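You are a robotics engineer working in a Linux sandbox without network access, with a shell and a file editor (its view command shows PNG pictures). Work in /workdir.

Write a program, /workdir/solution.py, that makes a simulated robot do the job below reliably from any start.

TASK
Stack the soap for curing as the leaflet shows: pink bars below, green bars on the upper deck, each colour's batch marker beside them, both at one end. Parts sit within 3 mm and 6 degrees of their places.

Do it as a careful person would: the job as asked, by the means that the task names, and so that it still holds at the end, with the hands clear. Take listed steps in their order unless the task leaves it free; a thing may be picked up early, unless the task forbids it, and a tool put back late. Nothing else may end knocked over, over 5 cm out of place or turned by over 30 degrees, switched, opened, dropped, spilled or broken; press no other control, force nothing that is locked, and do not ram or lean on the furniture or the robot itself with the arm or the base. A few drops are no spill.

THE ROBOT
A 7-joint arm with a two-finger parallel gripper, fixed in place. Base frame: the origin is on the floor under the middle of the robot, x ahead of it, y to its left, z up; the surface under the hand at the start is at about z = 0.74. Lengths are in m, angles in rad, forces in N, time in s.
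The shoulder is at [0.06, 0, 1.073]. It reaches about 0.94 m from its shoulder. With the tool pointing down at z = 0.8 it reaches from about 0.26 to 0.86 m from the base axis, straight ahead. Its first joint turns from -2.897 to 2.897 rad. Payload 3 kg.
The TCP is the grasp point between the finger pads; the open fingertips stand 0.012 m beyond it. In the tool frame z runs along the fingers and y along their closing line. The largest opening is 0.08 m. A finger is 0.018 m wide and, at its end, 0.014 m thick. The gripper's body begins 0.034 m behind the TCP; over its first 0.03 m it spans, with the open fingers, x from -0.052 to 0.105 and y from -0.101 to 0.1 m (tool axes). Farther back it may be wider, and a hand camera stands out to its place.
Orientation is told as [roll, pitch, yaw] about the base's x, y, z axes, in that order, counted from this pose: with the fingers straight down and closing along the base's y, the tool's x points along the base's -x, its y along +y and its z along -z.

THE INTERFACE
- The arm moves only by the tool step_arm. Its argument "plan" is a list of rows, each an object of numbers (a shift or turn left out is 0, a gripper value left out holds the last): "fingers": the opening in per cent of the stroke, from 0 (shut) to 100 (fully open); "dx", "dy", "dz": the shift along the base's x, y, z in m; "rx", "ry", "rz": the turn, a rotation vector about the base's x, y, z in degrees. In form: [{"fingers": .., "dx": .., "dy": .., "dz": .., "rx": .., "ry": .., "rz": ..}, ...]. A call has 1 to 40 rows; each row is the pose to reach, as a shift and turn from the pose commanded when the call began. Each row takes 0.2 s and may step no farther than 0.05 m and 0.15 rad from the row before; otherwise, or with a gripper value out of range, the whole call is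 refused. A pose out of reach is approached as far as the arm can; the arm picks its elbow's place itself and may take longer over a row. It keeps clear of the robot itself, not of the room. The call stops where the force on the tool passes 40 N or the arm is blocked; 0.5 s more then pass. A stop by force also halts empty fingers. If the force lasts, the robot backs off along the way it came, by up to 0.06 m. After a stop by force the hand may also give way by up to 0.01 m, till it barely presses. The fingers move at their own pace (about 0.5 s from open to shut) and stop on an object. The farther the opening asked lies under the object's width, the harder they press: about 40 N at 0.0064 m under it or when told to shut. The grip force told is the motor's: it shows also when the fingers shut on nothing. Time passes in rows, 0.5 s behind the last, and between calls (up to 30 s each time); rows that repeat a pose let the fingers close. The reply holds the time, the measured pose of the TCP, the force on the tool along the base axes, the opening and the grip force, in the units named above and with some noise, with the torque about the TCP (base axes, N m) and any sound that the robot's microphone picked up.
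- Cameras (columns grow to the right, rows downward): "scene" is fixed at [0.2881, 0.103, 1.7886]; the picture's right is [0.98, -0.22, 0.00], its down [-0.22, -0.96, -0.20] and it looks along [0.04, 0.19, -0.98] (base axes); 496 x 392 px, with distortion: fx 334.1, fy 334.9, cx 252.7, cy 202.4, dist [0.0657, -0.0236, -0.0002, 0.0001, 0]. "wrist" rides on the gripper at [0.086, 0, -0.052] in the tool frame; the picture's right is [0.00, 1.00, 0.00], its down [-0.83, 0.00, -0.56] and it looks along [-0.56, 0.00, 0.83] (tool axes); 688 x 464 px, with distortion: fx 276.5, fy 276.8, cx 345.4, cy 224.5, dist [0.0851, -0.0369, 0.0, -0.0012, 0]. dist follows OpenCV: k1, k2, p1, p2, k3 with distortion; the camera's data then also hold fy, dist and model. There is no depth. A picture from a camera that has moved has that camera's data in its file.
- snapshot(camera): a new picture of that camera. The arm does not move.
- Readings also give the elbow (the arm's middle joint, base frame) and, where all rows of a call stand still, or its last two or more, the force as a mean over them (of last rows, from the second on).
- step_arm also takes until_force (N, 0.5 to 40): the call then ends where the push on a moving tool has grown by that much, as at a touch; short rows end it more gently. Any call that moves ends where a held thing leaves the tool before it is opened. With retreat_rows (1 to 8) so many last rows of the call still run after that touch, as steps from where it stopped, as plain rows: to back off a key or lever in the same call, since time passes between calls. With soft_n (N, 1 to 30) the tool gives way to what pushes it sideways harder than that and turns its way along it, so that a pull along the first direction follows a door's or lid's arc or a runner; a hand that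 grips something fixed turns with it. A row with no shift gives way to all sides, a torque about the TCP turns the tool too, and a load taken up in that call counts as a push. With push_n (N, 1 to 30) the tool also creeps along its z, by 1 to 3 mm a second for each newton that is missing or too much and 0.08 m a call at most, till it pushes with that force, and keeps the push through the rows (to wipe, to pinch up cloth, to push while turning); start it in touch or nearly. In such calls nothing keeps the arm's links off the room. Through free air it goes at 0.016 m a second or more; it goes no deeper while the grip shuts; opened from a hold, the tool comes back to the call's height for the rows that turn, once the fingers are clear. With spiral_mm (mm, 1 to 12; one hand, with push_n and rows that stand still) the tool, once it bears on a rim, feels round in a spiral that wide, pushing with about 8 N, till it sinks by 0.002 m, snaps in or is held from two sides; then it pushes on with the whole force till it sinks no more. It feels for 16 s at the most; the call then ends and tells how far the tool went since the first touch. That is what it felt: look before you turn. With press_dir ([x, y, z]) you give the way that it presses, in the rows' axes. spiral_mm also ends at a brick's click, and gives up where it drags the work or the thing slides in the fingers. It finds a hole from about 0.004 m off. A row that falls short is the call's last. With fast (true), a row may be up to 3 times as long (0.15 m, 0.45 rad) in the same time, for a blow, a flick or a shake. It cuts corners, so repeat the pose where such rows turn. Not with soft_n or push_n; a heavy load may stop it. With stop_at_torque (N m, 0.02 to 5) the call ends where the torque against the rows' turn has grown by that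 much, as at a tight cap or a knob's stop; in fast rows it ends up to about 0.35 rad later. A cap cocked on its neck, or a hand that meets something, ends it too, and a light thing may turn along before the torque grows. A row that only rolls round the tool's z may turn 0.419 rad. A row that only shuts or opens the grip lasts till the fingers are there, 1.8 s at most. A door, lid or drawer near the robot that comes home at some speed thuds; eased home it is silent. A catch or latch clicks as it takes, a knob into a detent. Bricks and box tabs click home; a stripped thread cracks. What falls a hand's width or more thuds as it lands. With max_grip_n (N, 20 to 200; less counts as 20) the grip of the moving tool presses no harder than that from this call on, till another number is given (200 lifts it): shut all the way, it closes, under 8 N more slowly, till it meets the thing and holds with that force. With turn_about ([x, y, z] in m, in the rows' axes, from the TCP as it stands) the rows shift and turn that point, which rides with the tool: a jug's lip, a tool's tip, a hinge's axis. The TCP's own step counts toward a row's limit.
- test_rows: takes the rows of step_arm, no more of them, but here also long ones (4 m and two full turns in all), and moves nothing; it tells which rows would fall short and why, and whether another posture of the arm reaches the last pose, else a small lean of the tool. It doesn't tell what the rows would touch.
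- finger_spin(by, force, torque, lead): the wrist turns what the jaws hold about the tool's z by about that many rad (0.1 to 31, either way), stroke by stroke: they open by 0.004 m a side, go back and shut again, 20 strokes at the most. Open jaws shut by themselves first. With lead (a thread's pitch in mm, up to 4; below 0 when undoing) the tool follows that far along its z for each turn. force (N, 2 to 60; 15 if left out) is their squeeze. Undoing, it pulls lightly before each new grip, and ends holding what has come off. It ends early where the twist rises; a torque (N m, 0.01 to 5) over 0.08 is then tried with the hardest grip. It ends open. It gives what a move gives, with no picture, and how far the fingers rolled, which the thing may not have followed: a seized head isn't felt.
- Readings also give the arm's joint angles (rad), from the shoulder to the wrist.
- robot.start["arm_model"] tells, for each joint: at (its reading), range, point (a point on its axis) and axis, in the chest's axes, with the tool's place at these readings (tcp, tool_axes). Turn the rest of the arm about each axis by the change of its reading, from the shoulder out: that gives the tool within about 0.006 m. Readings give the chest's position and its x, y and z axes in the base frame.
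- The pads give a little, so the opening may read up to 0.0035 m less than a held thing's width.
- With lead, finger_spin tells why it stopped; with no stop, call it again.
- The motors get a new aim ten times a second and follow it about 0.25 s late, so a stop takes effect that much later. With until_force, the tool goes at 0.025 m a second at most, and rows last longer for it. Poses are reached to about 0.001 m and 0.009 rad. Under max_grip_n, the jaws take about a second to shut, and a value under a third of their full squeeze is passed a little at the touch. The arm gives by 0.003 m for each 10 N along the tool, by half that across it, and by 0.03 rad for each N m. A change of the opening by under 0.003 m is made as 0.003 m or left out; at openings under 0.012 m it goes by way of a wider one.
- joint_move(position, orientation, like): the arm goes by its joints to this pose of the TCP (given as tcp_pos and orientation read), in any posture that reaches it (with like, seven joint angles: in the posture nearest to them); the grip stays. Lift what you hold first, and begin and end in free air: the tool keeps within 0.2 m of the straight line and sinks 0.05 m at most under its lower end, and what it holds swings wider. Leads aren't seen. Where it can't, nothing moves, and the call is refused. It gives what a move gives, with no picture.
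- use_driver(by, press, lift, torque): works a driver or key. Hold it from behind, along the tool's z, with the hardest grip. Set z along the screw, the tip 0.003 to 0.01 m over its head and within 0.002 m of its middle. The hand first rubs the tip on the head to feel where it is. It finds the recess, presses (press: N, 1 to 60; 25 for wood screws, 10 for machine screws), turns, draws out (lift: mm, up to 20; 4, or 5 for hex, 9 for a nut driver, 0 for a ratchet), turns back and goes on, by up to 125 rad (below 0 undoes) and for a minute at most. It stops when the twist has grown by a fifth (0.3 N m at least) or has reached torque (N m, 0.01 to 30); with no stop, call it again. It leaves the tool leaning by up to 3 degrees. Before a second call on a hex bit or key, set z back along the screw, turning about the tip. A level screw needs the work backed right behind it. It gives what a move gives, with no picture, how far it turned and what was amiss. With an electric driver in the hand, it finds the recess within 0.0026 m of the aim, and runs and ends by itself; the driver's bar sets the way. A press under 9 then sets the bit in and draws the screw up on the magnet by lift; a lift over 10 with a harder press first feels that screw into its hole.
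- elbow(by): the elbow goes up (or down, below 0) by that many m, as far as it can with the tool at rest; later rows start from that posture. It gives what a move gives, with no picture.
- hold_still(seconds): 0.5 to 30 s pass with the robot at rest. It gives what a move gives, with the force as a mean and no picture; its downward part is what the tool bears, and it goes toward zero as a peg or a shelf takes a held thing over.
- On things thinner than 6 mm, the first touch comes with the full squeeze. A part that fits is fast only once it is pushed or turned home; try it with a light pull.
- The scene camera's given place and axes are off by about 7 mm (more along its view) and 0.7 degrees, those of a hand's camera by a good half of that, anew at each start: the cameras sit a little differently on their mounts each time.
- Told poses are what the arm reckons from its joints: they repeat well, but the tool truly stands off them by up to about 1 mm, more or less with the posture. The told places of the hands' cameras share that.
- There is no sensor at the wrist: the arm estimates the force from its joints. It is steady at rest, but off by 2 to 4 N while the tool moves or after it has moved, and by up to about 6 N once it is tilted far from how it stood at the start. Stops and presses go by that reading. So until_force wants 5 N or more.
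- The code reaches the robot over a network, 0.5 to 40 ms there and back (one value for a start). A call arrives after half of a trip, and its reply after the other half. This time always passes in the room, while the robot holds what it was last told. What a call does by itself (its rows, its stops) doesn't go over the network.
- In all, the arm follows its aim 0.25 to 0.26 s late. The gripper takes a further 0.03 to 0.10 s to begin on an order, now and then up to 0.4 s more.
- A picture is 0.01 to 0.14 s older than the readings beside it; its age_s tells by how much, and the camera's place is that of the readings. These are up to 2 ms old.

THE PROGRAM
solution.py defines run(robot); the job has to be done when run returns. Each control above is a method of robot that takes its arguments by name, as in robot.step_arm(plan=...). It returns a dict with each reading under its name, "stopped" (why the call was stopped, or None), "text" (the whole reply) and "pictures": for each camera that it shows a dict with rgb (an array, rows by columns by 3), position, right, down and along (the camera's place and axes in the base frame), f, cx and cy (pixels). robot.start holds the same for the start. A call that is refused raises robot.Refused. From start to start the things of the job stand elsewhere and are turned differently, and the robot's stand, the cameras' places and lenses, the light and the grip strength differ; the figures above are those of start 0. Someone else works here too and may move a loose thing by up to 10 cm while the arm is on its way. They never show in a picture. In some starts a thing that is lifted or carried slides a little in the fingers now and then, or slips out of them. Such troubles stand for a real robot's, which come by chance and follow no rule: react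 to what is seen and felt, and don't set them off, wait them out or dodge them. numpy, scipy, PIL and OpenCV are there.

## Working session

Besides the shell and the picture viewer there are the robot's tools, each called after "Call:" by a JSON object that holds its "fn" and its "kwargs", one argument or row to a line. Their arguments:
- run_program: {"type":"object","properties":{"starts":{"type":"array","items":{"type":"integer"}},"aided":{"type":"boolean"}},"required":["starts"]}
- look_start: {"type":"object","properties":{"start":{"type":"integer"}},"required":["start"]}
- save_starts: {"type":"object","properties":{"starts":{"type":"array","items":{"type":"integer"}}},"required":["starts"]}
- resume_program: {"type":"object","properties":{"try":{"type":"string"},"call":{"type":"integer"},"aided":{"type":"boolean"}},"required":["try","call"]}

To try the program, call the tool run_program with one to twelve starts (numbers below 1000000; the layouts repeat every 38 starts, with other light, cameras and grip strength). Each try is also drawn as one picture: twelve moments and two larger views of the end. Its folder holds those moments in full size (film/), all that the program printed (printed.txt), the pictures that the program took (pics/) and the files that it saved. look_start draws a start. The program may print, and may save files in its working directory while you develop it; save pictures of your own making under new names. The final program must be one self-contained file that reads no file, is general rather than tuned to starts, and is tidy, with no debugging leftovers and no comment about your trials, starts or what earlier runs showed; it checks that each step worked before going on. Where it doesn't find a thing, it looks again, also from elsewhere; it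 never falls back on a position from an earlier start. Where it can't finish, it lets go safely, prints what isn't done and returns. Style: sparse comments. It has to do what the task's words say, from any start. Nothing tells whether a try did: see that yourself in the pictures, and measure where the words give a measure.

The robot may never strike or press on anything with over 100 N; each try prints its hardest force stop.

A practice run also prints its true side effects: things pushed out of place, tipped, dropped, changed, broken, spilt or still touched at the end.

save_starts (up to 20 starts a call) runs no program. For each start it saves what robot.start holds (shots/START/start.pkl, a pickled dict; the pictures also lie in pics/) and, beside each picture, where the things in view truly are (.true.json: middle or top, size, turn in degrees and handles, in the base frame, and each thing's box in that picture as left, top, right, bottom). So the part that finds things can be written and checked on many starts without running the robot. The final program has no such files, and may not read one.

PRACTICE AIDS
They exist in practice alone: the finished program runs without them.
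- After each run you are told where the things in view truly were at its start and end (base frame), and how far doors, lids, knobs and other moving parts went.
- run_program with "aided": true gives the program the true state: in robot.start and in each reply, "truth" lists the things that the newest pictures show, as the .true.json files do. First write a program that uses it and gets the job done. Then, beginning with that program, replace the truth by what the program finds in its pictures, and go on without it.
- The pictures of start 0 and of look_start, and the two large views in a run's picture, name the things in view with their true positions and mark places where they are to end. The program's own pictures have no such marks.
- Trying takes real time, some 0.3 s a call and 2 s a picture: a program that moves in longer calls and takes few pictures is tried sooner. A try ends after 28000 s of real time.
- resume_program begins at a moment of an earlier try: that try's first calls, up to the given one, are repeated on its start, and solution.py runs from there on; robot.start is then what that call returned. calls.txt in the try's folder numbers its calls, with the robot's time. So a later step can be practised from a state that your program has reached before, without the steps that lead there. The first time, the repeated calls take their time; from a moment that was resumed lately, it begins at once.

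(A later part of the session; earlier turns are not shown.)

```bash
cd /workdir; cat src/d_plan.py
```

```text
# ---------------------------------------------------------------- clearance, grasps and routes

AMPLE, TIGHT, RUN_UP = 0.025, 0.004, 0.003
ALL_ROUND = range(0, 360, 30)
CORNERS = np.array(list(itertools.product((0, 1), repeat=3)))
FINGERTIPS = box_points(hand_boxes(0)[:10], 0.02)
HAND_CORE = np.array([(*p, 1) for spans in hand_boxes(0)[10:] + (0.007, -0.007)
                      for p in itertools.product(*(np.linspace(a, b, 2 + int((b - a) / 0.03)) for a, b in spans[:2]), spans[2, 1:])])


def box_gaps(points, boxes):
    near = points[((points > boxes[..., 0].min(0) - AMPLE) & (points < boxes[..., 1].max(0) + AMPLE)).all(1)]
    outside = np.maximum(np.maximum(boxes[:, None, :, 0] - near, near - boxes[:, None, :, 1]), 0)
    return np.sqrt((outside ** 2).sum(-1).min(1, initial=AMPLE ** 2))


# The tool's pose in the thing's frame and the room that the thing takes between the fingers, before and after they shut.
Grasp = namedtuple("Grasp", "before span after width cost")


class Place:
    """Where a thing can stand: equally good poses on a support, into which it sinks by `depth`."""

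    def __init__(self, support, pose, depth, yaws=(0, 180), wants=None, cost=0.0):
        self.support, self.depth, self.wants, self.cost = support, depth, wants, cost
        self.poses = [pose @ turn(z=a * DEG) for a in yaws]

    @property
    def point(self):
        return (self.support.T @ self.poses[0])[:3, 3]


class Move(namedtuple("Move", "cost thing grasp place pose then", defaults=[None])):
    """A thing is taken and put down; `then` is its next move, if this one only leads up to that."""

    @property
    def goal(self):
        return self.place.support.T @ self.pose


class Push(namedtuple("Push", "thing tool way freeing")):
    """The shut fingers push a thing along a level way, from a tool pose given in its frame, to free it or only to gain room."""

    @property
    def goal(self):
        return shift(*self.way) @ self.thing.T


def cheapest(costs):
    return np.argsort(costs)[:np.isfinite(costs).sum()]


def grasps(kind):
    """All ways of holding a kind of thing. A standing marker may be met askew: fingers on its faces straighten it."""
    sides, all_round, square, ways = (90, -90), range(-180, 180, 15), [(0, 0)], []
    if kind == "bar":
        for y, z in itertools.product(either(0, 0.012, 0.024, 0.035), (0.007, 0.020, 0.033, 0.0455, 0.0585)):
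            shallow = min(0.044 - abs(y), z, 0.0655 - z) < 0.015
            ways.append((shift(0, y, z), sides, all_round, square, 0.026, 1.2 * shallow))
        ways += [(shift(x, y, 0.033) @ turn(y=90 * DEG), sides, all_round, square, 0.066, 0.5)
                 for x in (-0.005, 0.005) for y in (0, -0.02, 0.02, -0.032, 0.032)]
    elif kind == "marker":
        leaning, lying = either(0, 10, *range(20, 71, 5)), either(*range(40, 76, 5), 95)
        for y, z in [(0, 0.038)] + [(y, 0.043) for y in either(0, 0.011, 0.019)]:
            askew = list(itertools.product(either(0, 15, 30, 42) if abs(y) < 0.015 else either(0, 15), either(0, 16, 28)))
            ways.append((shift(0, y, z), sides, leaning, askew, 0.012, 40 * abs(y) + 60 * (z - 0.034)))
        for x, z in itertools.product(either(0, 0.008), (0.034, 0.040, 0.046)):
            askew = list(itertools.product(either(0, 10), either(0, 10)))
            ways.append((shift(x, 0, z), (0, 180), leaning, askew, 0.044, 80 * abs(x) + 60 * (z - 0.034)))
        for x, z in itertools.product(either(0.006, 0.009), (0.027, 0.034, 0.040, 0.046)):
            ways.append((shift(x, 0, z), (0, 180), lying, square, 0.044, 80 * abs(x) + 60 * abs(z - 0.040)))
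        ways += [(shift(s * 0.009, 0, 0.0255) @ turn(y=s * 90 * DEG), sides, either(0, 15, 30), square, 0.051, 2) for s in (-1, 1)]
        ways += [(shift(0, y, 0.034), sides, either(*range(75, 151, 15)), square, 0.012, 1) for y in either(0, 0.012)]
        ways += [(shift(x, 0, 0.030), (0, 180), either(*range(110, 151, 10)), square, 0.044, 1) for x in either(0, 0.008)]
    elif kind == "post":
        ways += [(turn(z=a * DEG) @ shift(x, 0, z), (0,), range(-90, 91, 15), square, 0.018, 100 * abs(x) + 30 * (0.095 - z))
                 for x in either(0, 0.008) for z in (0.095, 0.078, 0.061) for a in ALL_ROUND]
    else:
        ways += [(shift(0, y, -0.0042), sides, (0,), square, 0.017, 100 * abs(y)) for y in either(0, 0.005)]
        ways += [(shift(0, 0, -0.002), sides, either(10, 20), square, 0.017, 1)]
    found = []
    for T, yaws, pitches, askew, width, cost in ways:
        for yaw, pitch in itertools.product(yaws, pitches):
            across, down = T @ turn(z=yaw * DEG), DOWN @ turn(y=pitch * DEG)
            if box_gaps(apply(inv(across @ down), SHAPES[kind].cloud[::3]), hand_boxes(width)[10:]).min() > 0.006:
                for twist, roll in askew:
                    before = across @ turn(z=twist * DEG) @ turn(x=roll * DEG) @ down
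                    span = 2 * abs(apply(inv(before), SHAPES[kind].solids[0].corners)[:, 1]).max() if twist or roll else width
                    extra = (0.5 + abs(twist) / 20) * bool(twist) + (roll / 11) ** 2
                    found.append(Grasp(before, span, across @ down, width, cost + extra))
    if kind == "post":
        # Either end can become the top.
        found += [g._replace(before=shift(z=2 * PEG + POST_BODY) @ turn(x=np.pi) @ g.before) for g in found]
    return found


GRASPS = {kind: grasps(kind) for kind in ("bar", "marker", "post", "deck")}
SQUARE = {kind: [np.array(v) for v in zip(*((g.before, g.width) for g in ways if g.span == g.width))] for kind, ways in GRASPS.items()}


class Space:
    """The free room among things, above the table and before the wall behind it."""

    def __init__(self, things, table, kinematics, barred=()):
        self.things, self.clouds = things, [t.cloud for t in things]
        self.bounds = np.array([(c.min(0), c.max(0)) for c in self.clouds]).reshape(-1, 2, 3)
        self.table, self.kinematics, self.barred = table, kinematics, barred
        self.rated = {}
        self.relief, cloud = np.full((200, 200), TABLE + 0.007), np.vstack(self.clouds)
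        np.maximum.at(self.relief, self.cells(cloud), cloud[:, 2])

    def cells(self, points):
        index = ((points - self.table.T[:3, 3]) / 0.008 + 100).astype(int).clip(0, 199)
        return index[..., 0], index[..., 1]

    def near(self, points, reach):
        low, high = points.min(0) - reach, points.max(0) + reach
        met = ((self.bounds[:, 0] < high) & (self.bounds[:, 1] > low)).all(1)
        cloud = np.vstack([c for c, m in zip(self.clouds, met) if m] + [np.zeros(3)])
        return cloud[cloud[:, 2] > low[2]]

    def gaps(self, T, boxes, floor=TABLE):
        corners = apply(T, boxes[:, np.arange(3), CORNERS])
        lowest = corners[..., 2].min(1)
        to_wall = self.table.half[1] + 0.015 - apply(inv(self.table.T), corners)[..., 1].max(1)
        return np.min([box_gaps(apply(inv(T), self.near(corners.reshape(-1, 3), AMPLE)), boxes), lowest - floor, to_wall], 0)

    def reaches(self, T):
        """Whether the arm can take this pose with its forearm and wrist clear."""
        posture = self.kinematics.solve(T)
        if posture is None or any(d < 0.02 and a < 0.25 for d, a in (apart(T, B) for B in self.barred)):
            return False
        joints, axes = posture
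        balls = [(joints[5] - s * axes[4], 0.08) for s in (0, 0.08, 0.16, 0.24, 0.32)] + [(joints[6], 0.07)]
        # The forearm bulges to one side.
        balls += [(joints[5] - s * axes[4] + 0.08 * axes[5], 0.066) for s in (0, 0.06, 0.12, 0.17)]
        return all(p[2] - r > TABLE and (norm(self.near(p[None], r) - p) > r).all() for p, r in balls)

    def room(self, T, width, thing, least=TIGHT):
        """The room left when coming down to a tool pose round a thing, and the opening that leaves most."""
        body, own, room = hand_boxes(0)[10:], thing.cloud[::2], AMPLE
        poses = [backed(T, rise) for rise in (0, 0.015, 0.035, 0.06)]
        for P in poses:
            room = min(room, self.gaps(P, body).min())
            if room < least:
                return room, None
        room = min(room, *(box_gaps(apply(inv(P), own), body).min() + 0.003 for P in poses[:3]))
        options = [(min(extra / 2, *(self.gaps(P, hand_boxes(width + extra)[:10]).min() for P in poses[:3])) + 0.003, width + extra)
                   for extra in (min(0.016, 0.08 - width), 0.010, 0.0045)]
        return min(room, max(options)[0]), max(options)[1]

    def rate(self, T, width, thing):
        """The cost of the narrowness round a tool pose, inf where the hand can't go there, and the opening to use."""
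        key = (np.round(T, 4) + 0).tobytes(), width
        if key not in self.rated:
            room, opening = self.room(T, width, thing)
            fine = room >= TIGHT and self.reaches(T) and self.reaches(backed(T, 0.08))
            self.rated[key] = (max(0, 0.010 - room) / 0.004) ** 2 if fine else np.inf, opening
        return self.rated[key]

    def strain(self, tools, middles):
        """What leaning, stretching, turning the camera away and holding off the middle cost; inf where plainly blocked."""
        lean = np.arccos(np.clip(-tools[..., 2, 2], -1, 1))
        slack = self.kinematics.slack(tools)
        out = tools[..., :2, 3] - self.kinematics.shoulder[:2]
        side = tools[..., :2, 1]
        turned = np.arctan2(-(out * side).sum(-1), out[..., 0] * side[..., 1] - out[..., 1] * side[..., 0])
        cost = (lean / 0.55) ** 2 + ramp(slack, 0.012, 0) + (turned / 3) ** 2 + (norm(tools[..., :2, 3] - middles[..., :2]) / 0.04) ** 2
        fine = (lean < 76 * DEG) & (abs(tools[..., 2, 1]) < 0.74) & (slack > 0.001) & (slack < FOLDED)
        core = (tools[fine, :3] @ HAND_CORE.T).transpose(0, 2, 1)
        fine[fine] = (core[..., 2] > self.relief[self.cells(core)]).all(1)
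        return np.where(fine, cost, np.inf)

    def fits(self, thing, place, pose):
        there = thing.at(place.support.T @ pose)
        return not any(there.overlaps(t) for t in self.things if not t.done and t is not place.support)

    def move(self, thing, places, limit=np.inf, holding=None):
        """The cheapest way of bringing a thing to one of the places, or None."""
        targets = [(place, pose) for place in places for pose in place.poses if self.fits(thing, place, pose)]
        if not targets:
            return None
        standing = thing.upright and thing.T[2, 3] < TABLE + 0.002
        ways, best = [holding] if holding else [g for g in GRASPS[thing.kind] if standing or g.span == g.width], None
        first = np.array([g.cost for g in ways], float)
        if not holding:
            first += self.strain(thing.T @ np.array([g.before for g in ways]), thing.centre)
        goals = np.array([place.support.T @ pose for place, pose in targets])
        middles = (goals @ np.append(thing.shape.centre, 1))[:, :3]
        for i in cheapest(first):
            grasp = ways[i]
            if not first[i] < limit:
                break
            costs = first[i] + self.strain(goals @ grasp.after, middles) + [place.cost for place, _ in targets]
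            if costs.min() < limit and not holding:
                costs += self.rate(thing.T @ grasp.before, grasp.span, thing)[0]
            for k in np.argsort(costs):
                if not costs[k] < limit:
                    break
                cost = costs[k] + self.rate(goals[k] @ grasp.after, grasp.width, thing.at(goals[k]))[0]
                if cost < limit:
                    limit, best = cost - 0.05, Move(cost, thing, grasp, *targets[k])
        return best

    def can_take(self, thing, limit=np.inf):
        tools = thing.T @ SQUARE[thing.kind][0]
        return any(self.rate(tools[i], SQUARE[thing.kind][1][i], thing)[0] < limit for i in cheapest(self.strain(tools, thing.centre))[:60])

    def frees(self, thing, way):
        """Whether a thing can be taken once it has gone a way, and also if it falls short."""
        return all(self.can_take(thing.at(shift(*(k * way)) @ thing.T), 1) for k in (1, 1 - 0.012 / norm(way)))

    def slides(self, thing, ways):
        """How far a thing can slide along each row of ways, which begin at nought; it may graze what it lies against."""
        points = thing.cloud[::len(thing.shape.cloud) // 150] + ways[:, :, None]
        margin = self.table.margin(points).min(-1)
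        free = margin > min(margin[0, 0] - 0.001, 0.02)
        for other in self.things:
            if norm(other.centre - thing.centre) < other.shape.radius + thing.shape.radius + 0.2:
                gap = (abs(apply(inv(other.T), points) - other.shape.centre) - other.shape.half).max(-1).min(-1)
                free &= gap > min(gap[0, 0] - 0.003, 0.002)
        return np.minimum.accumulate(free, 1)

    def sweeps(self, T, way):
        """Whether the shut hand can come down to a tool pose, go along a level way and leave again."""
        end, shut = shift(*way) @ T, hand_boxes(0)
        poses = self.kinematics.between(end, T, 0.012) + [backed(P, rise) for P in (T, end) for rise in (0, 0.02, 0.04, 0.06)]
        gaps = (self.gaps(P, shut) for P in poses)
        return all(g[:10].min() > 0.0015 and g[10:].min() > TIGHT for g in gaps) and all(map(self.reaches, (T, end, backed(T, 0.06))))

    def pushers(self, thing, ahead):
        """Tool poses with the shut fingertips just behind a thing, the handiest first."""
        frame = shift(*thing.centre[:2]) @ turn(z=ahead)
        cloud, tools, costs = apply(inv(frame), thing.cloud), [], []
        for yaw, pitch in itertools.product(ALL_ROUND, either(0, 15, 30, 45)):
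            R = turn(z=yaw * DEG) @ DOWN @ turn(y=pitch * DEG)
            tips = apply(R, FINGERTIPS)
            for aside, z in itertools.product(either(0, 0.006, 0.0115 * (yaw % 180 == 0)), TABLE + np.array([0.003, 0.009, 0.0155, 0.0205, 0.031, 0.042])):
                T = shift(0, aside - (R @ (0, 0, 0.012, 1))[1], z - tips[:, 2].min()) @ R
                points = apply(T, FINGERTIPS)
                met = cloud[(cloud[:, 2] > z - 0.001) & (abs(cloud[:, 1] - aside) < 0.017)]
                top = met[:, 2].max(initial=0)
                if top > z + 0.002:
                    tools.append(frame @ shift(met[:, 0].min() - points[points[:, 2] < top + 0.002, 0].max() - RUN_UP) @ T)
                    costs.append(0.006 / (top - z) + 50 * abs(aside) + 0.5 * (yaw % 90 > 0))
        tools = np.reshape(tools, (-1, 4, 4))
        tools = tools[cheapest(self.strain(tools, tools[:, :3, 3]) + costs)]
        tools = (T for T in tools if box_gaps(apply(inv(T), thing.cloud), hand_boxes(0)[10:]).min() > TIGHT + RUN_UP)
        return list(itertools.islice((T for T in tools if self.sweeps(T, np.zeros(3))), 12))

    def crowding(self, points):
        return ndimage.gaussian_filter(np.maximum(self.relief - TABLE - 0.015, 1e-3), 5)[self.cells(points)]

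    def push(self, thing, freeing):
        """The handiest way of pushing a thing along one of its axes, to where it can be taken or else has most room, or None."""
        long = thing.T[:2, thing.shape.half.argmax()] if thing.kind == "post" else max(thing.T[:2, 1:3].T, key=norm)
        axes = np.arctan2(long[1], long[0]) + np.arange(4) * np.pi / 2
        angles, lengths = (axes[:, None] + np.arange(-20, 21, 5) * DEG).ravel(), np.arange(0, 0.19, 0.007)
        ways = lengths[:, None] * np.c_[np.cos(angles), np.sin(angles), 0 * angles][:, None]
        costs = np.where(self.slides(thing, ways) & (lengths > 0.02), lengths + 0.1 * abs(wrap(4 * (angles - axes[0])) / 4)[:, None], np.inf)
        if not freeing:
            share = self.crowding(thing.centre + ways) / self.crowding(thing.centre)
            costs += np.where(share < 0.8, share, np.inf)
        tools = [self.pushers(thing, ahead) if np.isfinite(part).any() else [] for ahead, part in zip(axes, np.split(costs, 4))]
        costs[np.repeat([not found for found in tools], 9)] = np.inf
        while np.isfinite(costs).any():
            i, k = np.unravel_index(costs.argmin(), costs.shape)
            costs[norm(ways - ways[i, k]) < 0.015] = np.inf
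            if not freeing or self.frees(thing, ways[i, k]):
                for T in tools[i // 9]:
                    if self.allows(move := Push(thing, inv(thing.T) @ T, ways[i, k], freeing)):
                        return move
        return None

    def allows(self, move):
        thing, there = move.thing, move.thing.at(move.goal)
        if isinstance(move, Push):
            return (self.sweeps(thing.T @ move.tool, move.way) and self.slides(thing, np.linspace(0, move.way, 20)[None]).all()
                    and (not move.freeing or self.frees(thing, move.way)))
        grasp = move.grasp
        return (self.fits(thing, move.place, move.pose) and self.rate(thing.T @ grasp.before, grasp.span, thing)[0] < np.inf
                and self.rate(move.goal @ grasp.after, grasp.width, there)[0] < np.inf and (not move.then or self.allows(move.then)))

    def route(self, A, B, opening, load=None):
        """Rows from A up, across and down to B, for the hand and a load (its shape and its pose in the hand), or None."""
        boxes, between = hand_boxes(opening), self.kinematics.between

        def gap(T, floor=TABLE, sag=0.0):
            hand = self.gaps(T, boxes, floor).min()
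            return min(hand, self.gaps(shift(z=-sag) @ T @ load[1], load[0].boxes, floor).min()) if load else hand

        def in_front(T):
            return shift(*(-max(0, (inv(self.table.T) @ T)[1, 3] + 0.03) * self.table.T[:3, 1])) @ T

        def raised(T, height):
            return next(filter(self.reaches, (at_height(T, z) for z in np.arange(height, T[2, 3], -0.025))), T)

        halfway = between(A, B, 9, 9, 2)[0]
        centred = shift(*(apply(self.table.T, (0, -0.08, 0)) - halfway[:3, 3])) @ halfway
        for easing, height in itertools.product((9, 0.1), np.arange(max(A[2, 3], B[2, 3]), 1.25, 0.025)):
            ends = [raised(T, height) for T in (A, B)]
            gaps = np.array([gap(T, TABLE + 0.06, 0.008) for T in ends])
            if gaps.min() < (0.018 if easing > 1 else 0.003):
                continue
            if not all(gap(T) > 0.0005 for P, Q in zip((A, B), ends) for T in between(P, Q, 0.02)):
                continue

            def clear(T):
                return gap(T, TABLE + 0.06, 0.008) > min(0.018, *(gaps - 0.002 + easing * norm(np.array(ends)[:, :3, 3] - T[:3, 3])))

            for vias in ([], [in_front(A), in_front(B)], [in_front(A), centred, in_front(B)]):
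                stops = ends[:1] + [raised(T, height) for T in vias] + ends[1:]
                across = [T for P, Q in zip(stops, stops[1:]) for T in between(P, Q, 0.022, 0.1)]
                if all(clear(T) for T in across) and all(self.reaches(T) for T in across[::2]):
                    stops = [A] + stops + [B]
                    legs = [between(P, Q) for P, Q in zip(stops, stops[1:]) if max(apart(P, Q)) > 2e-4]
                    return [T for leg in legs for T in leg + leg[-1:]]
        return None

    def clear_heights(self, frame, spots, clouds):
        """For each cloud that rides with the tool, the lowest tool height at each spot (whole cells from a level frame)."""
        cell, half = 0.004, 300
        ground = apply(inv(self.table.T) @ frame, level_grid((0, 0), half * cell, 0, cell).swapaxes(0, 1))
        relief, cloud = np.where(ground[..., 1] > self.table.half[1], 2.0, TABLE), np.vstack(self.clouds)
        np.maximum.at(relief, tuple(np.round(apply(inv(frame), cloud)[:, :2] / cell + half).astype(int).T), cloud[:, 2])
        relief = cv2.dilate(relief, cv2.getStructuringElement(cv2.MORPH_ELLIPSE, (7, 7))).astype(np.float32)
        flat, heights = np.array([len(relief), 1]), []
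        for points in clouds:
            points = points[np.argsort(points[:, 2])] @ frame[:3, :3]
            offsets, lowest = np.unique(np.round(points[:, :2] / cell).astype(int) @ flat, return_index=True)
            under = relief.take(((spots + half) @ flat)[:, None] + offsets, mode="clip")
            heights.append((under - points[lowest, 2].astype(np.float32)).max(1))
        return np.array(heights, float)

    def low_route(self, A, B, opening, load):
        """Rows from A to B that keep a load low and away from the table's edges, where a fall does least harm, or None."""
        kinematics, boxes = self.kinematics, hand_boxes(opening)
        sweep = kinematics.sweep(A, B)
        shares = np.linspace(0, 1, 2 + int(sweep / 0.2))
        turns = np.array(kinematics.blend(A, B, shares))
        frame = shift(*B[:2, 3]) @ turn(z=np.arctan2(B[1, 1], B[0, 1]))
        cells = np.argwhere(np.ones((141, 141))) - 70
        spots = apply(frame, np.c_[0.012 * cells, np.zeros(len(cells))])
        cells, spots = (a[self.table.holds(spots, -0.02)] for a in (cells, spots))
        hand, body = box_points(boxes, 0.012), apply(load[1], load[0].cloud)
        clouds = [np.vstack([apply(R, hand) - (0, 0, 0.018), apply(R, body) - (0, 0, 0.03)]) for R in turns]
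        tools = np.repeat(turns[:, None], len(spots), 1)
        tools[..., :3, 3] = spots
        tools[..., 2, 3] = self.clear_heights(frame, 3 * cells, clouds)
        slack = kinematics.slack(tools)
        k, i = np.nonzero((slack > 0.003) & (slack < FOLDED - 0.005))
        if len(k) < 100:
            return None
        nodes, z = np.c_[k, cells[i]], tools[k, i, 2, 3]
        a, b = cKDTree(nodes).query_pairs(1.8, output_type="ndarray").T
        beside = z.copy()
        np.maximum.at(beside, np.r_[a, b], z[np.r_[b, a]])
        fall = (z + beside) / 2 + np.array([apply(R, body)[:, 2].min() for R in turns])[k] - TABLE
        risk = (1 + (fall / 0.04) ** 2) * (1 + 4 * ramp(self.table.margin(spots)[i] - 0.6 * fall, 0.06, 0))
        lengths = norm((nodes[a] - nodes[b]) * (0.03, 0.012, 0.012)) + abs(z[a] - z[b])
        graph = sparse.coo_matrix((lengths * (risk[a] + risk[b]), (a, b)), (len(z), len(z)))
        ends = [np.r_[n, (inv(frame) @ T)[:2, 3] / 0.012] for n, T in ((0, A), (len(turns) - 1, B))]
        path, last = [norm(nodes - ends[0]).argmin()], norm(nodes - ends[1]).argmin()
        onward = sparse.csgraph.dijkstra(graph, False, last, True)[1]
        while onward[path[-1]] >= 0:
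            path.append(onward[path[-1]])
        if norm(nodes[[path[0], path[-1]]] - ends).max() > 0.9:
            return None
        track = np.c_[shares[k], spots[i, :2], z][path[:1] + path + path[-1:]]
        track[:, 3] = ndimage.grey_closing(ndimage.maximum_filter1d(track[:, 3], 3), 11, mode="nearest")
        track[:, :3] = ndimage.gaussian_filter1d(track[:, :3], 1.2, 0, mode="nearest")
        track[[0, -1]] = [(n, *T[:2, 3], max(T[2, 3], track[-n, 3])) for n, T in ((0, A), (1, B))]
        moves = np.diff(track, axis=0)
        times = np.r_[0, np.cumsum(np.maximum(norm(moves[:, 1:]) / 0.03, abs(moves[:, 0]) * sweep / 0.12) + 1e-6)]

        def poses(count):
            values = np.array([np.interp(np.linspace(0, times[-1], count + 1), times, column) for column in track.T])
            return [shift(*p) @ R for p, R in zip(values[1:].T, kinematics.blend(A, B, values[0]))]

        def gap(T):
            return min(self.gaps(T, boxes).min(), self.gaps(T @ load[1], load[0].boxes).min())

        across, least = poses(int(times[-1]) + 1), min(0.008, gap(A), gap(B)) - 0.003
        up, down = kinematics.between(A, across[0], 0.03), kinematics.between(across[-1], B, 0.03)
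        if all(gap(T) > least for T in up + poses(2 * len(across)) + down) and all(self.reaches(T) for T in across):
            return up + across + across[-1:] + down + down[-1:]
        return None
```

```bash
cd /workdir; cat src/e_order.py src/dev.py
```

```text
# ---------------------------------------------------------------- choosing the next move

def first(options):
    return next(filter(None, options), None)


class Planner:
    def __init__(self, things, table, kinematics):
        self.things, self.table, self.kinematics, self.barred = things, table, kinematics, []
        self.base, self.deck = (next(t for t in things if t.kind == kind) for kind in ("base", "deck"))

        def level(rack, colour):
            # Every other slot comes first: without neighbours, a bar can be held farther down.
            return ([Place(rack, shift(HOLE_X, 0, -PEG), PEG, wants=("marker", colour))]
                    + [Place(rack, shift(x, 0, -SLOT_DEPTH), SLOT_DEPTH, wants=("bar", colour)) for x in SLOTS[[5, 3, 1, 4, 2, 0]]])

        posts = [Place(self.base, shift(x, y, -PEG), PEG, ALL_ROUND, ("post", "brown"))
                 for y in (HOLE_Y, -HOLE_Y) for x in (-HOLE_X, HOLE_X)]
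        top = Place(self.base, shift(z=POST_BODY + DECK_HEIGHT), PEG, wants=("deck", "wood"))
        self.steps = [level(self.base, "pink"), posts, [top], level(self.deck, "green")]

    def missing(self):
        """The places that are still empty, step by step."""
        return [[p for p in places if not any(t.place is p for t in self.things)] for places in self.steps]

    def claim(self, thing):
        """Counts a bar as placed if it stands in one of the slots that are due."""
        for place in first(self.missing()) or ():
            for pose in place.poses:
                distance, angle = apart(place.support.T @ pose, thing.T)
                if place.wants == thing.sort and thing.kind == "bar" and distance < 0.0025 and angle < 3 * DEG:
                    thing.place, thing.pose = place, pose

    def space(self, world, *without):
        return Space([t for t in world if t not in without], self.table, self.kinematics, self.barred)

    def direct(self, world, thing, places, limit=np.inf):
        return self.space(world, thing).move(thing, places, limit)

    def parking(self, thing, stance):
        """Places where a thing can wait in one of its resting poses: spare holes, or the roomiest spots on the table."""
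        if thing.kind in ("marker", "post") and stance == 0 and not thing.awry:
            racks = [self.deck] * ((thing.colour == "green") == self.deck.done) + [self.base] * (thing.colour == "pink")
            holes = [(t, hole) for t in racks for hole in HOLES]
            holes += [(t, (x, 0, HOLDER_HEIGHT)) for t in self.things if t.kind == "holder" for x in (-0.048, 0, 0.048)]
            places = [Place(t, shift(x, y, z - PEG), PEG, ALL_ROUND) for t, (x, y, z) in holes if t.upright]
            return [p for p in places if all(t.distance(p.point[None] + (0, 0, 0.025)) > 0.01 for t in self.things)]
        return self.spots(thing, [RESTS[thing.kind][stance][0] @ turn(z=a) for a in (0, np.pi)[:1 + bool(stance)]])

    def spots(self, thing, rests):
        others, local = [t for t in self.things if t is not thing], level_grid((0, 0), 0.4, 0, 0.02).reshape(-1, 3)
        points, cloud = apply(self.table.T, local), np.vstack([t.cloud for t in others])
        room = np.min([t.distance(points + (0, 0, 0.01)) for t in others], 0).clip(0, 0.11)
        room -= 0.3 * np.maximum(0, abs(norm(points[:, :2] - self.kinematics.shoulder[:2]) - 0.52) - 0.14)
        room = np.minimum(room, self.table.margin(points) - 0.02)
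        places = []
        while room.max() > 0.03 and len(places) < 12:
            k = room.argmax()
            place = Place(self.table, shift(*local[k]), 0, range(0, 360, 45), cost=1.5 * ramp(room[k], 0.1, 0.03))
            room[norm(points - points[k]) < 0.05] = 0
            near = cloud[norm(cloud - points[k]) < thing.shape.radius + 0.06]
            place.poses = [T @ S for T in place.poses for S in rests if thing.at(self.table.T @ T @ S).distance(near).min(initial=1) > 0.012]
            places += [place] if place.poses else []
        return places

    def park(self, world, thing, suits, stances=None, holding=None):
        """The cheapest move to a waiting place, in the handiest resting pose, at which the thing passes a test, or None."""
        space = self.space(world, thing)
        for stance in range(stances or (1 if thing.upright else len(RESTS[thing.kind]))):
            places = self.parking(thing, stance)
            for _ in range(12):
                move = space.move(thing, places, holding=holding)
                if move is None:
                    break
                if onward := suits(thing.at(move.goal), stance):
                    return move if onward is True else move._replace(then=onward)
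                move.place.cost += 2
                move.place.poses = [T for T in move.place.poses if apart(T, move.pose)[1] > 0.8]
        return None

    def start(self, world, thing, places, stances=None):
        """The first move of bringing a thing to one of the places, if need be by way of stops in ever handier resting poses."""
        move, rest = self.direct(world, thing, places), [t for t in world if t is not thing]
        if move or stances == 0:
            return move
        return self.park(world, thing, lambda t, stance: self.start(rest, t, places, stance), stances)

    def push(self, world, thing, freeing=True):
        space = self.space(world, thing)
        pegged = thing.upright and thing.kind != "bar"
        return None if pegged or thing.place or freeing and space.can_take(thing) else space.push(thing, freeing)

    def stir(self, thing):
        """A push that gains room for a wedged thing, or for a loose one next to it."""
        near = [t for t in self.things if t.kind in ("bar", "marker", "post") and t.distance(thing.cloud).min() < 0.03]
        return (first(self.push(self.things, t, False) for t in sorted(near, key=lambda t: norm(t.centre - thing.centre)))
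                or self.make_way(thing, lambda world: self.push(world, thing, False), True))

    def covered(self, thing):
        return self.deck.done and thing.done and thing.colour in ("pink", "brown")

    def make_way(self, thing, start, undo=False, wanted=None):
        """A move that takes away something that keeps `start`, a function of the world, from finding a move.

        With `undo`, that may be a thing that is in its place already. `wanted` is the thing that it is all for.
        """
        loose = [t for t in self.things if t.kind in ("bar", "marker", "post") and t not in (thing, wanted)
                 and (not t.done or undo and not self.covered(t))]
        world = [t for t in self.things if t not in loose]
        move, blockers = start(world), []
        if move is None:
            return None
        for t in sorted(loose, key=lambda t: (not t.done, -norm(t.centre - thing.centre))):
            other = move if self.space(world + [t], thing).allows(move) else start(world + [t])
            if other:
                move, world = other, world + [t]
            else:
                blockers.append(t)

        def out_of_way(t, _):
            return bool(self.space(world + [t], thing).allows(move))

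        return (first(self.park(self.things, t, out_of_way) for t in blockers) or first(self.push(self.things, t) for t in blockers)
                or first(self.make_way(t, lambda world: self.park(world, t, out_of_way), undo, thing) for t in blockers if not wanted))

    def retrieve(self, thing, places):
        """A move toward getting a strayed thing into its place if that is due, or else onto its feet."""
        due = [p for p in places if p.wants == thing.sort][:4 if thing.kind == "post" else 1]
        spare = [] if thing.upright else self.parking(thing, 0)
        for place in spare:
            place.cost += 3

        starts = [lambda world: self.start(world, thing, due + spare), lambda world: self.push(world, thing)]
        return first(start(self.things) for start in starts) or first(self.make_way(thing, start, undo) for undo in (False, True) for start in starts)

    def look_ahead(self):
        """A move that saves a green thing from ending out of reach beside the finished rack."""
        deck = self.deck.at(self.base.T @ self.steps[2][0].poses[0])
        future = [deck] + [Thing("post", "brown", self.base.T @ p.poses[0]) for p in self.steps[1]]
        future += [t for t in self.things if t.kind not in ("post", "deck")]

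        def easy(thing, world):
            place, limit = (self.steps[3][3], 3.8) if thing.kind == "bar" else (self.steps[3][0], 7)
            return self.direct(world, thing, [Place(deck, place.poses[0], place.depth)], limit) is not None

        while gone := [t for t in future if t.colour == "green" and easy(t, future)]:
            future = [t for t in future if t not in gone]
        for thing in [t for t in future if t.colour == "green"]:
            def start(world):
                return self.park(world, thing, lambda t, _: easy(t, [other for other in future if other is not thing]))

            if move := start(self.things) or self.make_way(thing, start):
                return move
        return None

    def aside(self, held, grasp):
        """A move that puts the held thing down: in a resting pose, or else as it hangs and from as low as the hand can go."""
        if move := self.park(self.things, held, lambda *_: True, len(RESTS[held.kind]), grasp):
            return move
        hanging, held.awry = shift(*-held.centre[:2], -held.cloud[:, 2].min()) @ held.T, True
        for z in (0, 0.01, 0.02, 0.035):
            if move := self.space(self.things, held).move(held, self.spots(held, [shift(z=z) @ hanging]), holding=grasp):
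                return move
        raise Failure(f"there is no room for putting down the {held}")

    def next_move(self, held, grasp):
        number, places = next((k, places) for k, places in enumerate(self.missing()) if places)
        if held:
            goals = [p for p in places if p.wants == held.sort and not held.awry][:1]
            return self.space(self.things, held).move(held, goals, holding=grasp) or self.aside(held, grasp)
        for thing in self.things:
            if thing.strayed and not thing.upright and (move := self.retrieve(thing, places)):
                return move
        if number in (1, 2) and (move := self.look_ahead()):
            return move
        errands = [(place, [t for t in self.things if t.sort == place.wants and not t.done])
                   for k, place in enumerate(places) if place.wants not in [p.wants for p in places[:k]]]
        for place, things in errands:
            move, limit = None, np.inf
            for thing in things:
                carry = 2 * norm(thing.centre - place.point)
                if better := self.direct(self.things, thing, [place], limit - carry):
                    move, limit = better, better.cost + carry
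            if move:
                return move
        pairs = [(thing, place) for place, things in errands[::-1] for thing in things]
        move = (first(self.start(self.things, thing, [place]) for thing, place in pairs)
                or first(self.make_way(thing, lambda world: self.start(world, thing, [place])) for thing, place in pairs)
                or first(self.retrieve(thing, places) for thing, _ in pairs) or first(self.stir(thing) for thing, _ in pairs))
        if move:
            return move
        raise Failure(f"there is no room or reach for moving the {errands[0][1][0]}")


# ---- development wrapper
import pickle as _pk, time as _tm
_LINES = []
DROP = {}
def _fmt(v):
    if isinstance(v, (float, np.floating)): return '%.2f' % v
    if isinstance(v, tuple) and len(v) == 2 and isinstance(v[0], float): return '%.1fmm/%.1f°' % (1000 * v[0], v[1] / DEG)
    if isinstance(v, (list, np.ndarray)): return '(' + ' '.join('%.1f' % x for x in v) + ')'
    return str(v)
def log(tag, thing, **kw):
    _LINES.append('[%d] %s %s ' % (len(_REC.log) - 1, tag, thing) + ' '.join(k + '=' + _fmt(v) for k, v in kw.items()))
_print = print
def print(*a):
    _LINES.append('[%d] ** ' % (len(_REC.log) - 1) + ' '.join(map(str, a))); _print(_LINES[-1][:200])
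class _Rec:
    def __init__(s, robot):
        s._r = robot; s.start = robot.start; s.Refused = robot.Refused; s.log = [('start', {}, s._slim(robot.start))]; s.job = None
    def _slim(s, r):
        r = dict(r); r['pictures'] = {k: {a: (cv2.imencode('.png', b)[1] if a == 'rgb' else b) for a, b in p.items()} for k, p in r.get('pictures', {}).items()}
        return r
    def _drop(s, kw):
        j, plan = s.job, kw['plan']
        if 'rng' not in s.__dict__: s.rng = np.random.default_rng(int(1e4 * abs(s.start['pictures']['wrist']['f'])))
        if not j.held or len(plan) < 6 or 'until_force' in kw or s.rng.random() > DROP.get(j.held.kind, 0): return None
        k = s.rng.integers(1, len(plan) - 1); rows = [dict(r) for r in plan[:k + 2]]
        for r in rows[k:]: r['fingers'] = min(100, (j.arm.width + 0.004) / 0.0008)
        r = s._r.step_arm(plan=rows); print('DROP', j.held, 'row', k, 'of', len(plan), np.round(r['tcp_pos'], 3))
        s._r.hold_still(seconds=0.5)
        r = s._r.step_arm(plan=[{'fingers': 0}]); r['stopped'] = 'the held thing left the tool' if r['width'] < 0.005 else 'dev'
        return r
    def __getattr__(s, name):
        def call(**kw):
            r = s._drop(kw) if name == 'step_arm' and DROP else None
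            r = r or getattr(s._r, name)(**kw); s.log.append((name, kw, s._slim(r))); j = s.job
            if name == 'snapshot' and j:
                s.log[-1][2]['state'] = dict(things=[(t.kind, t.colour, t.T.copy(), t.done) for t in j.things], moves=j.moves, held=j.things.index(j.held) if j.held else None,
                                             fix=j.fix, cast=j.cast, table=j.planner.table.T if j.planner else None)
            if r.get('stopped') and 'as much as was asked' not in r['stopped']: print('STOP', r['stopped'])
            for k in r:
                if 'sound' in k or 'hear' in k: _LINES.append('[%d] SOUND %s' % (len(s.log) - 1, r[k]))
            return r
        return call
_init = Job.__init__
def _new_init(self, robot):
    _init(self, robot); robot.job = self
Job.__init__ = _new_init
_run = run
def run(robot):
    global _REC
    _REC = rec = _Rec(robot); t0 = _tm.time()
    try: _run(rec)
    finally:
        _pk.dump(rec.log, open('log.pkl', 'wb')); open('log.txt', 'w').write('\n'.join(_LINES) + '\n')
        _print('%d calls, %d pictures, %.0f s, cpu %.0f s' % (len(rec.log), sum(e[0] == 'snapshot' for e in rec.log), _tm.time() - t0, _tm.process_time()))
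```

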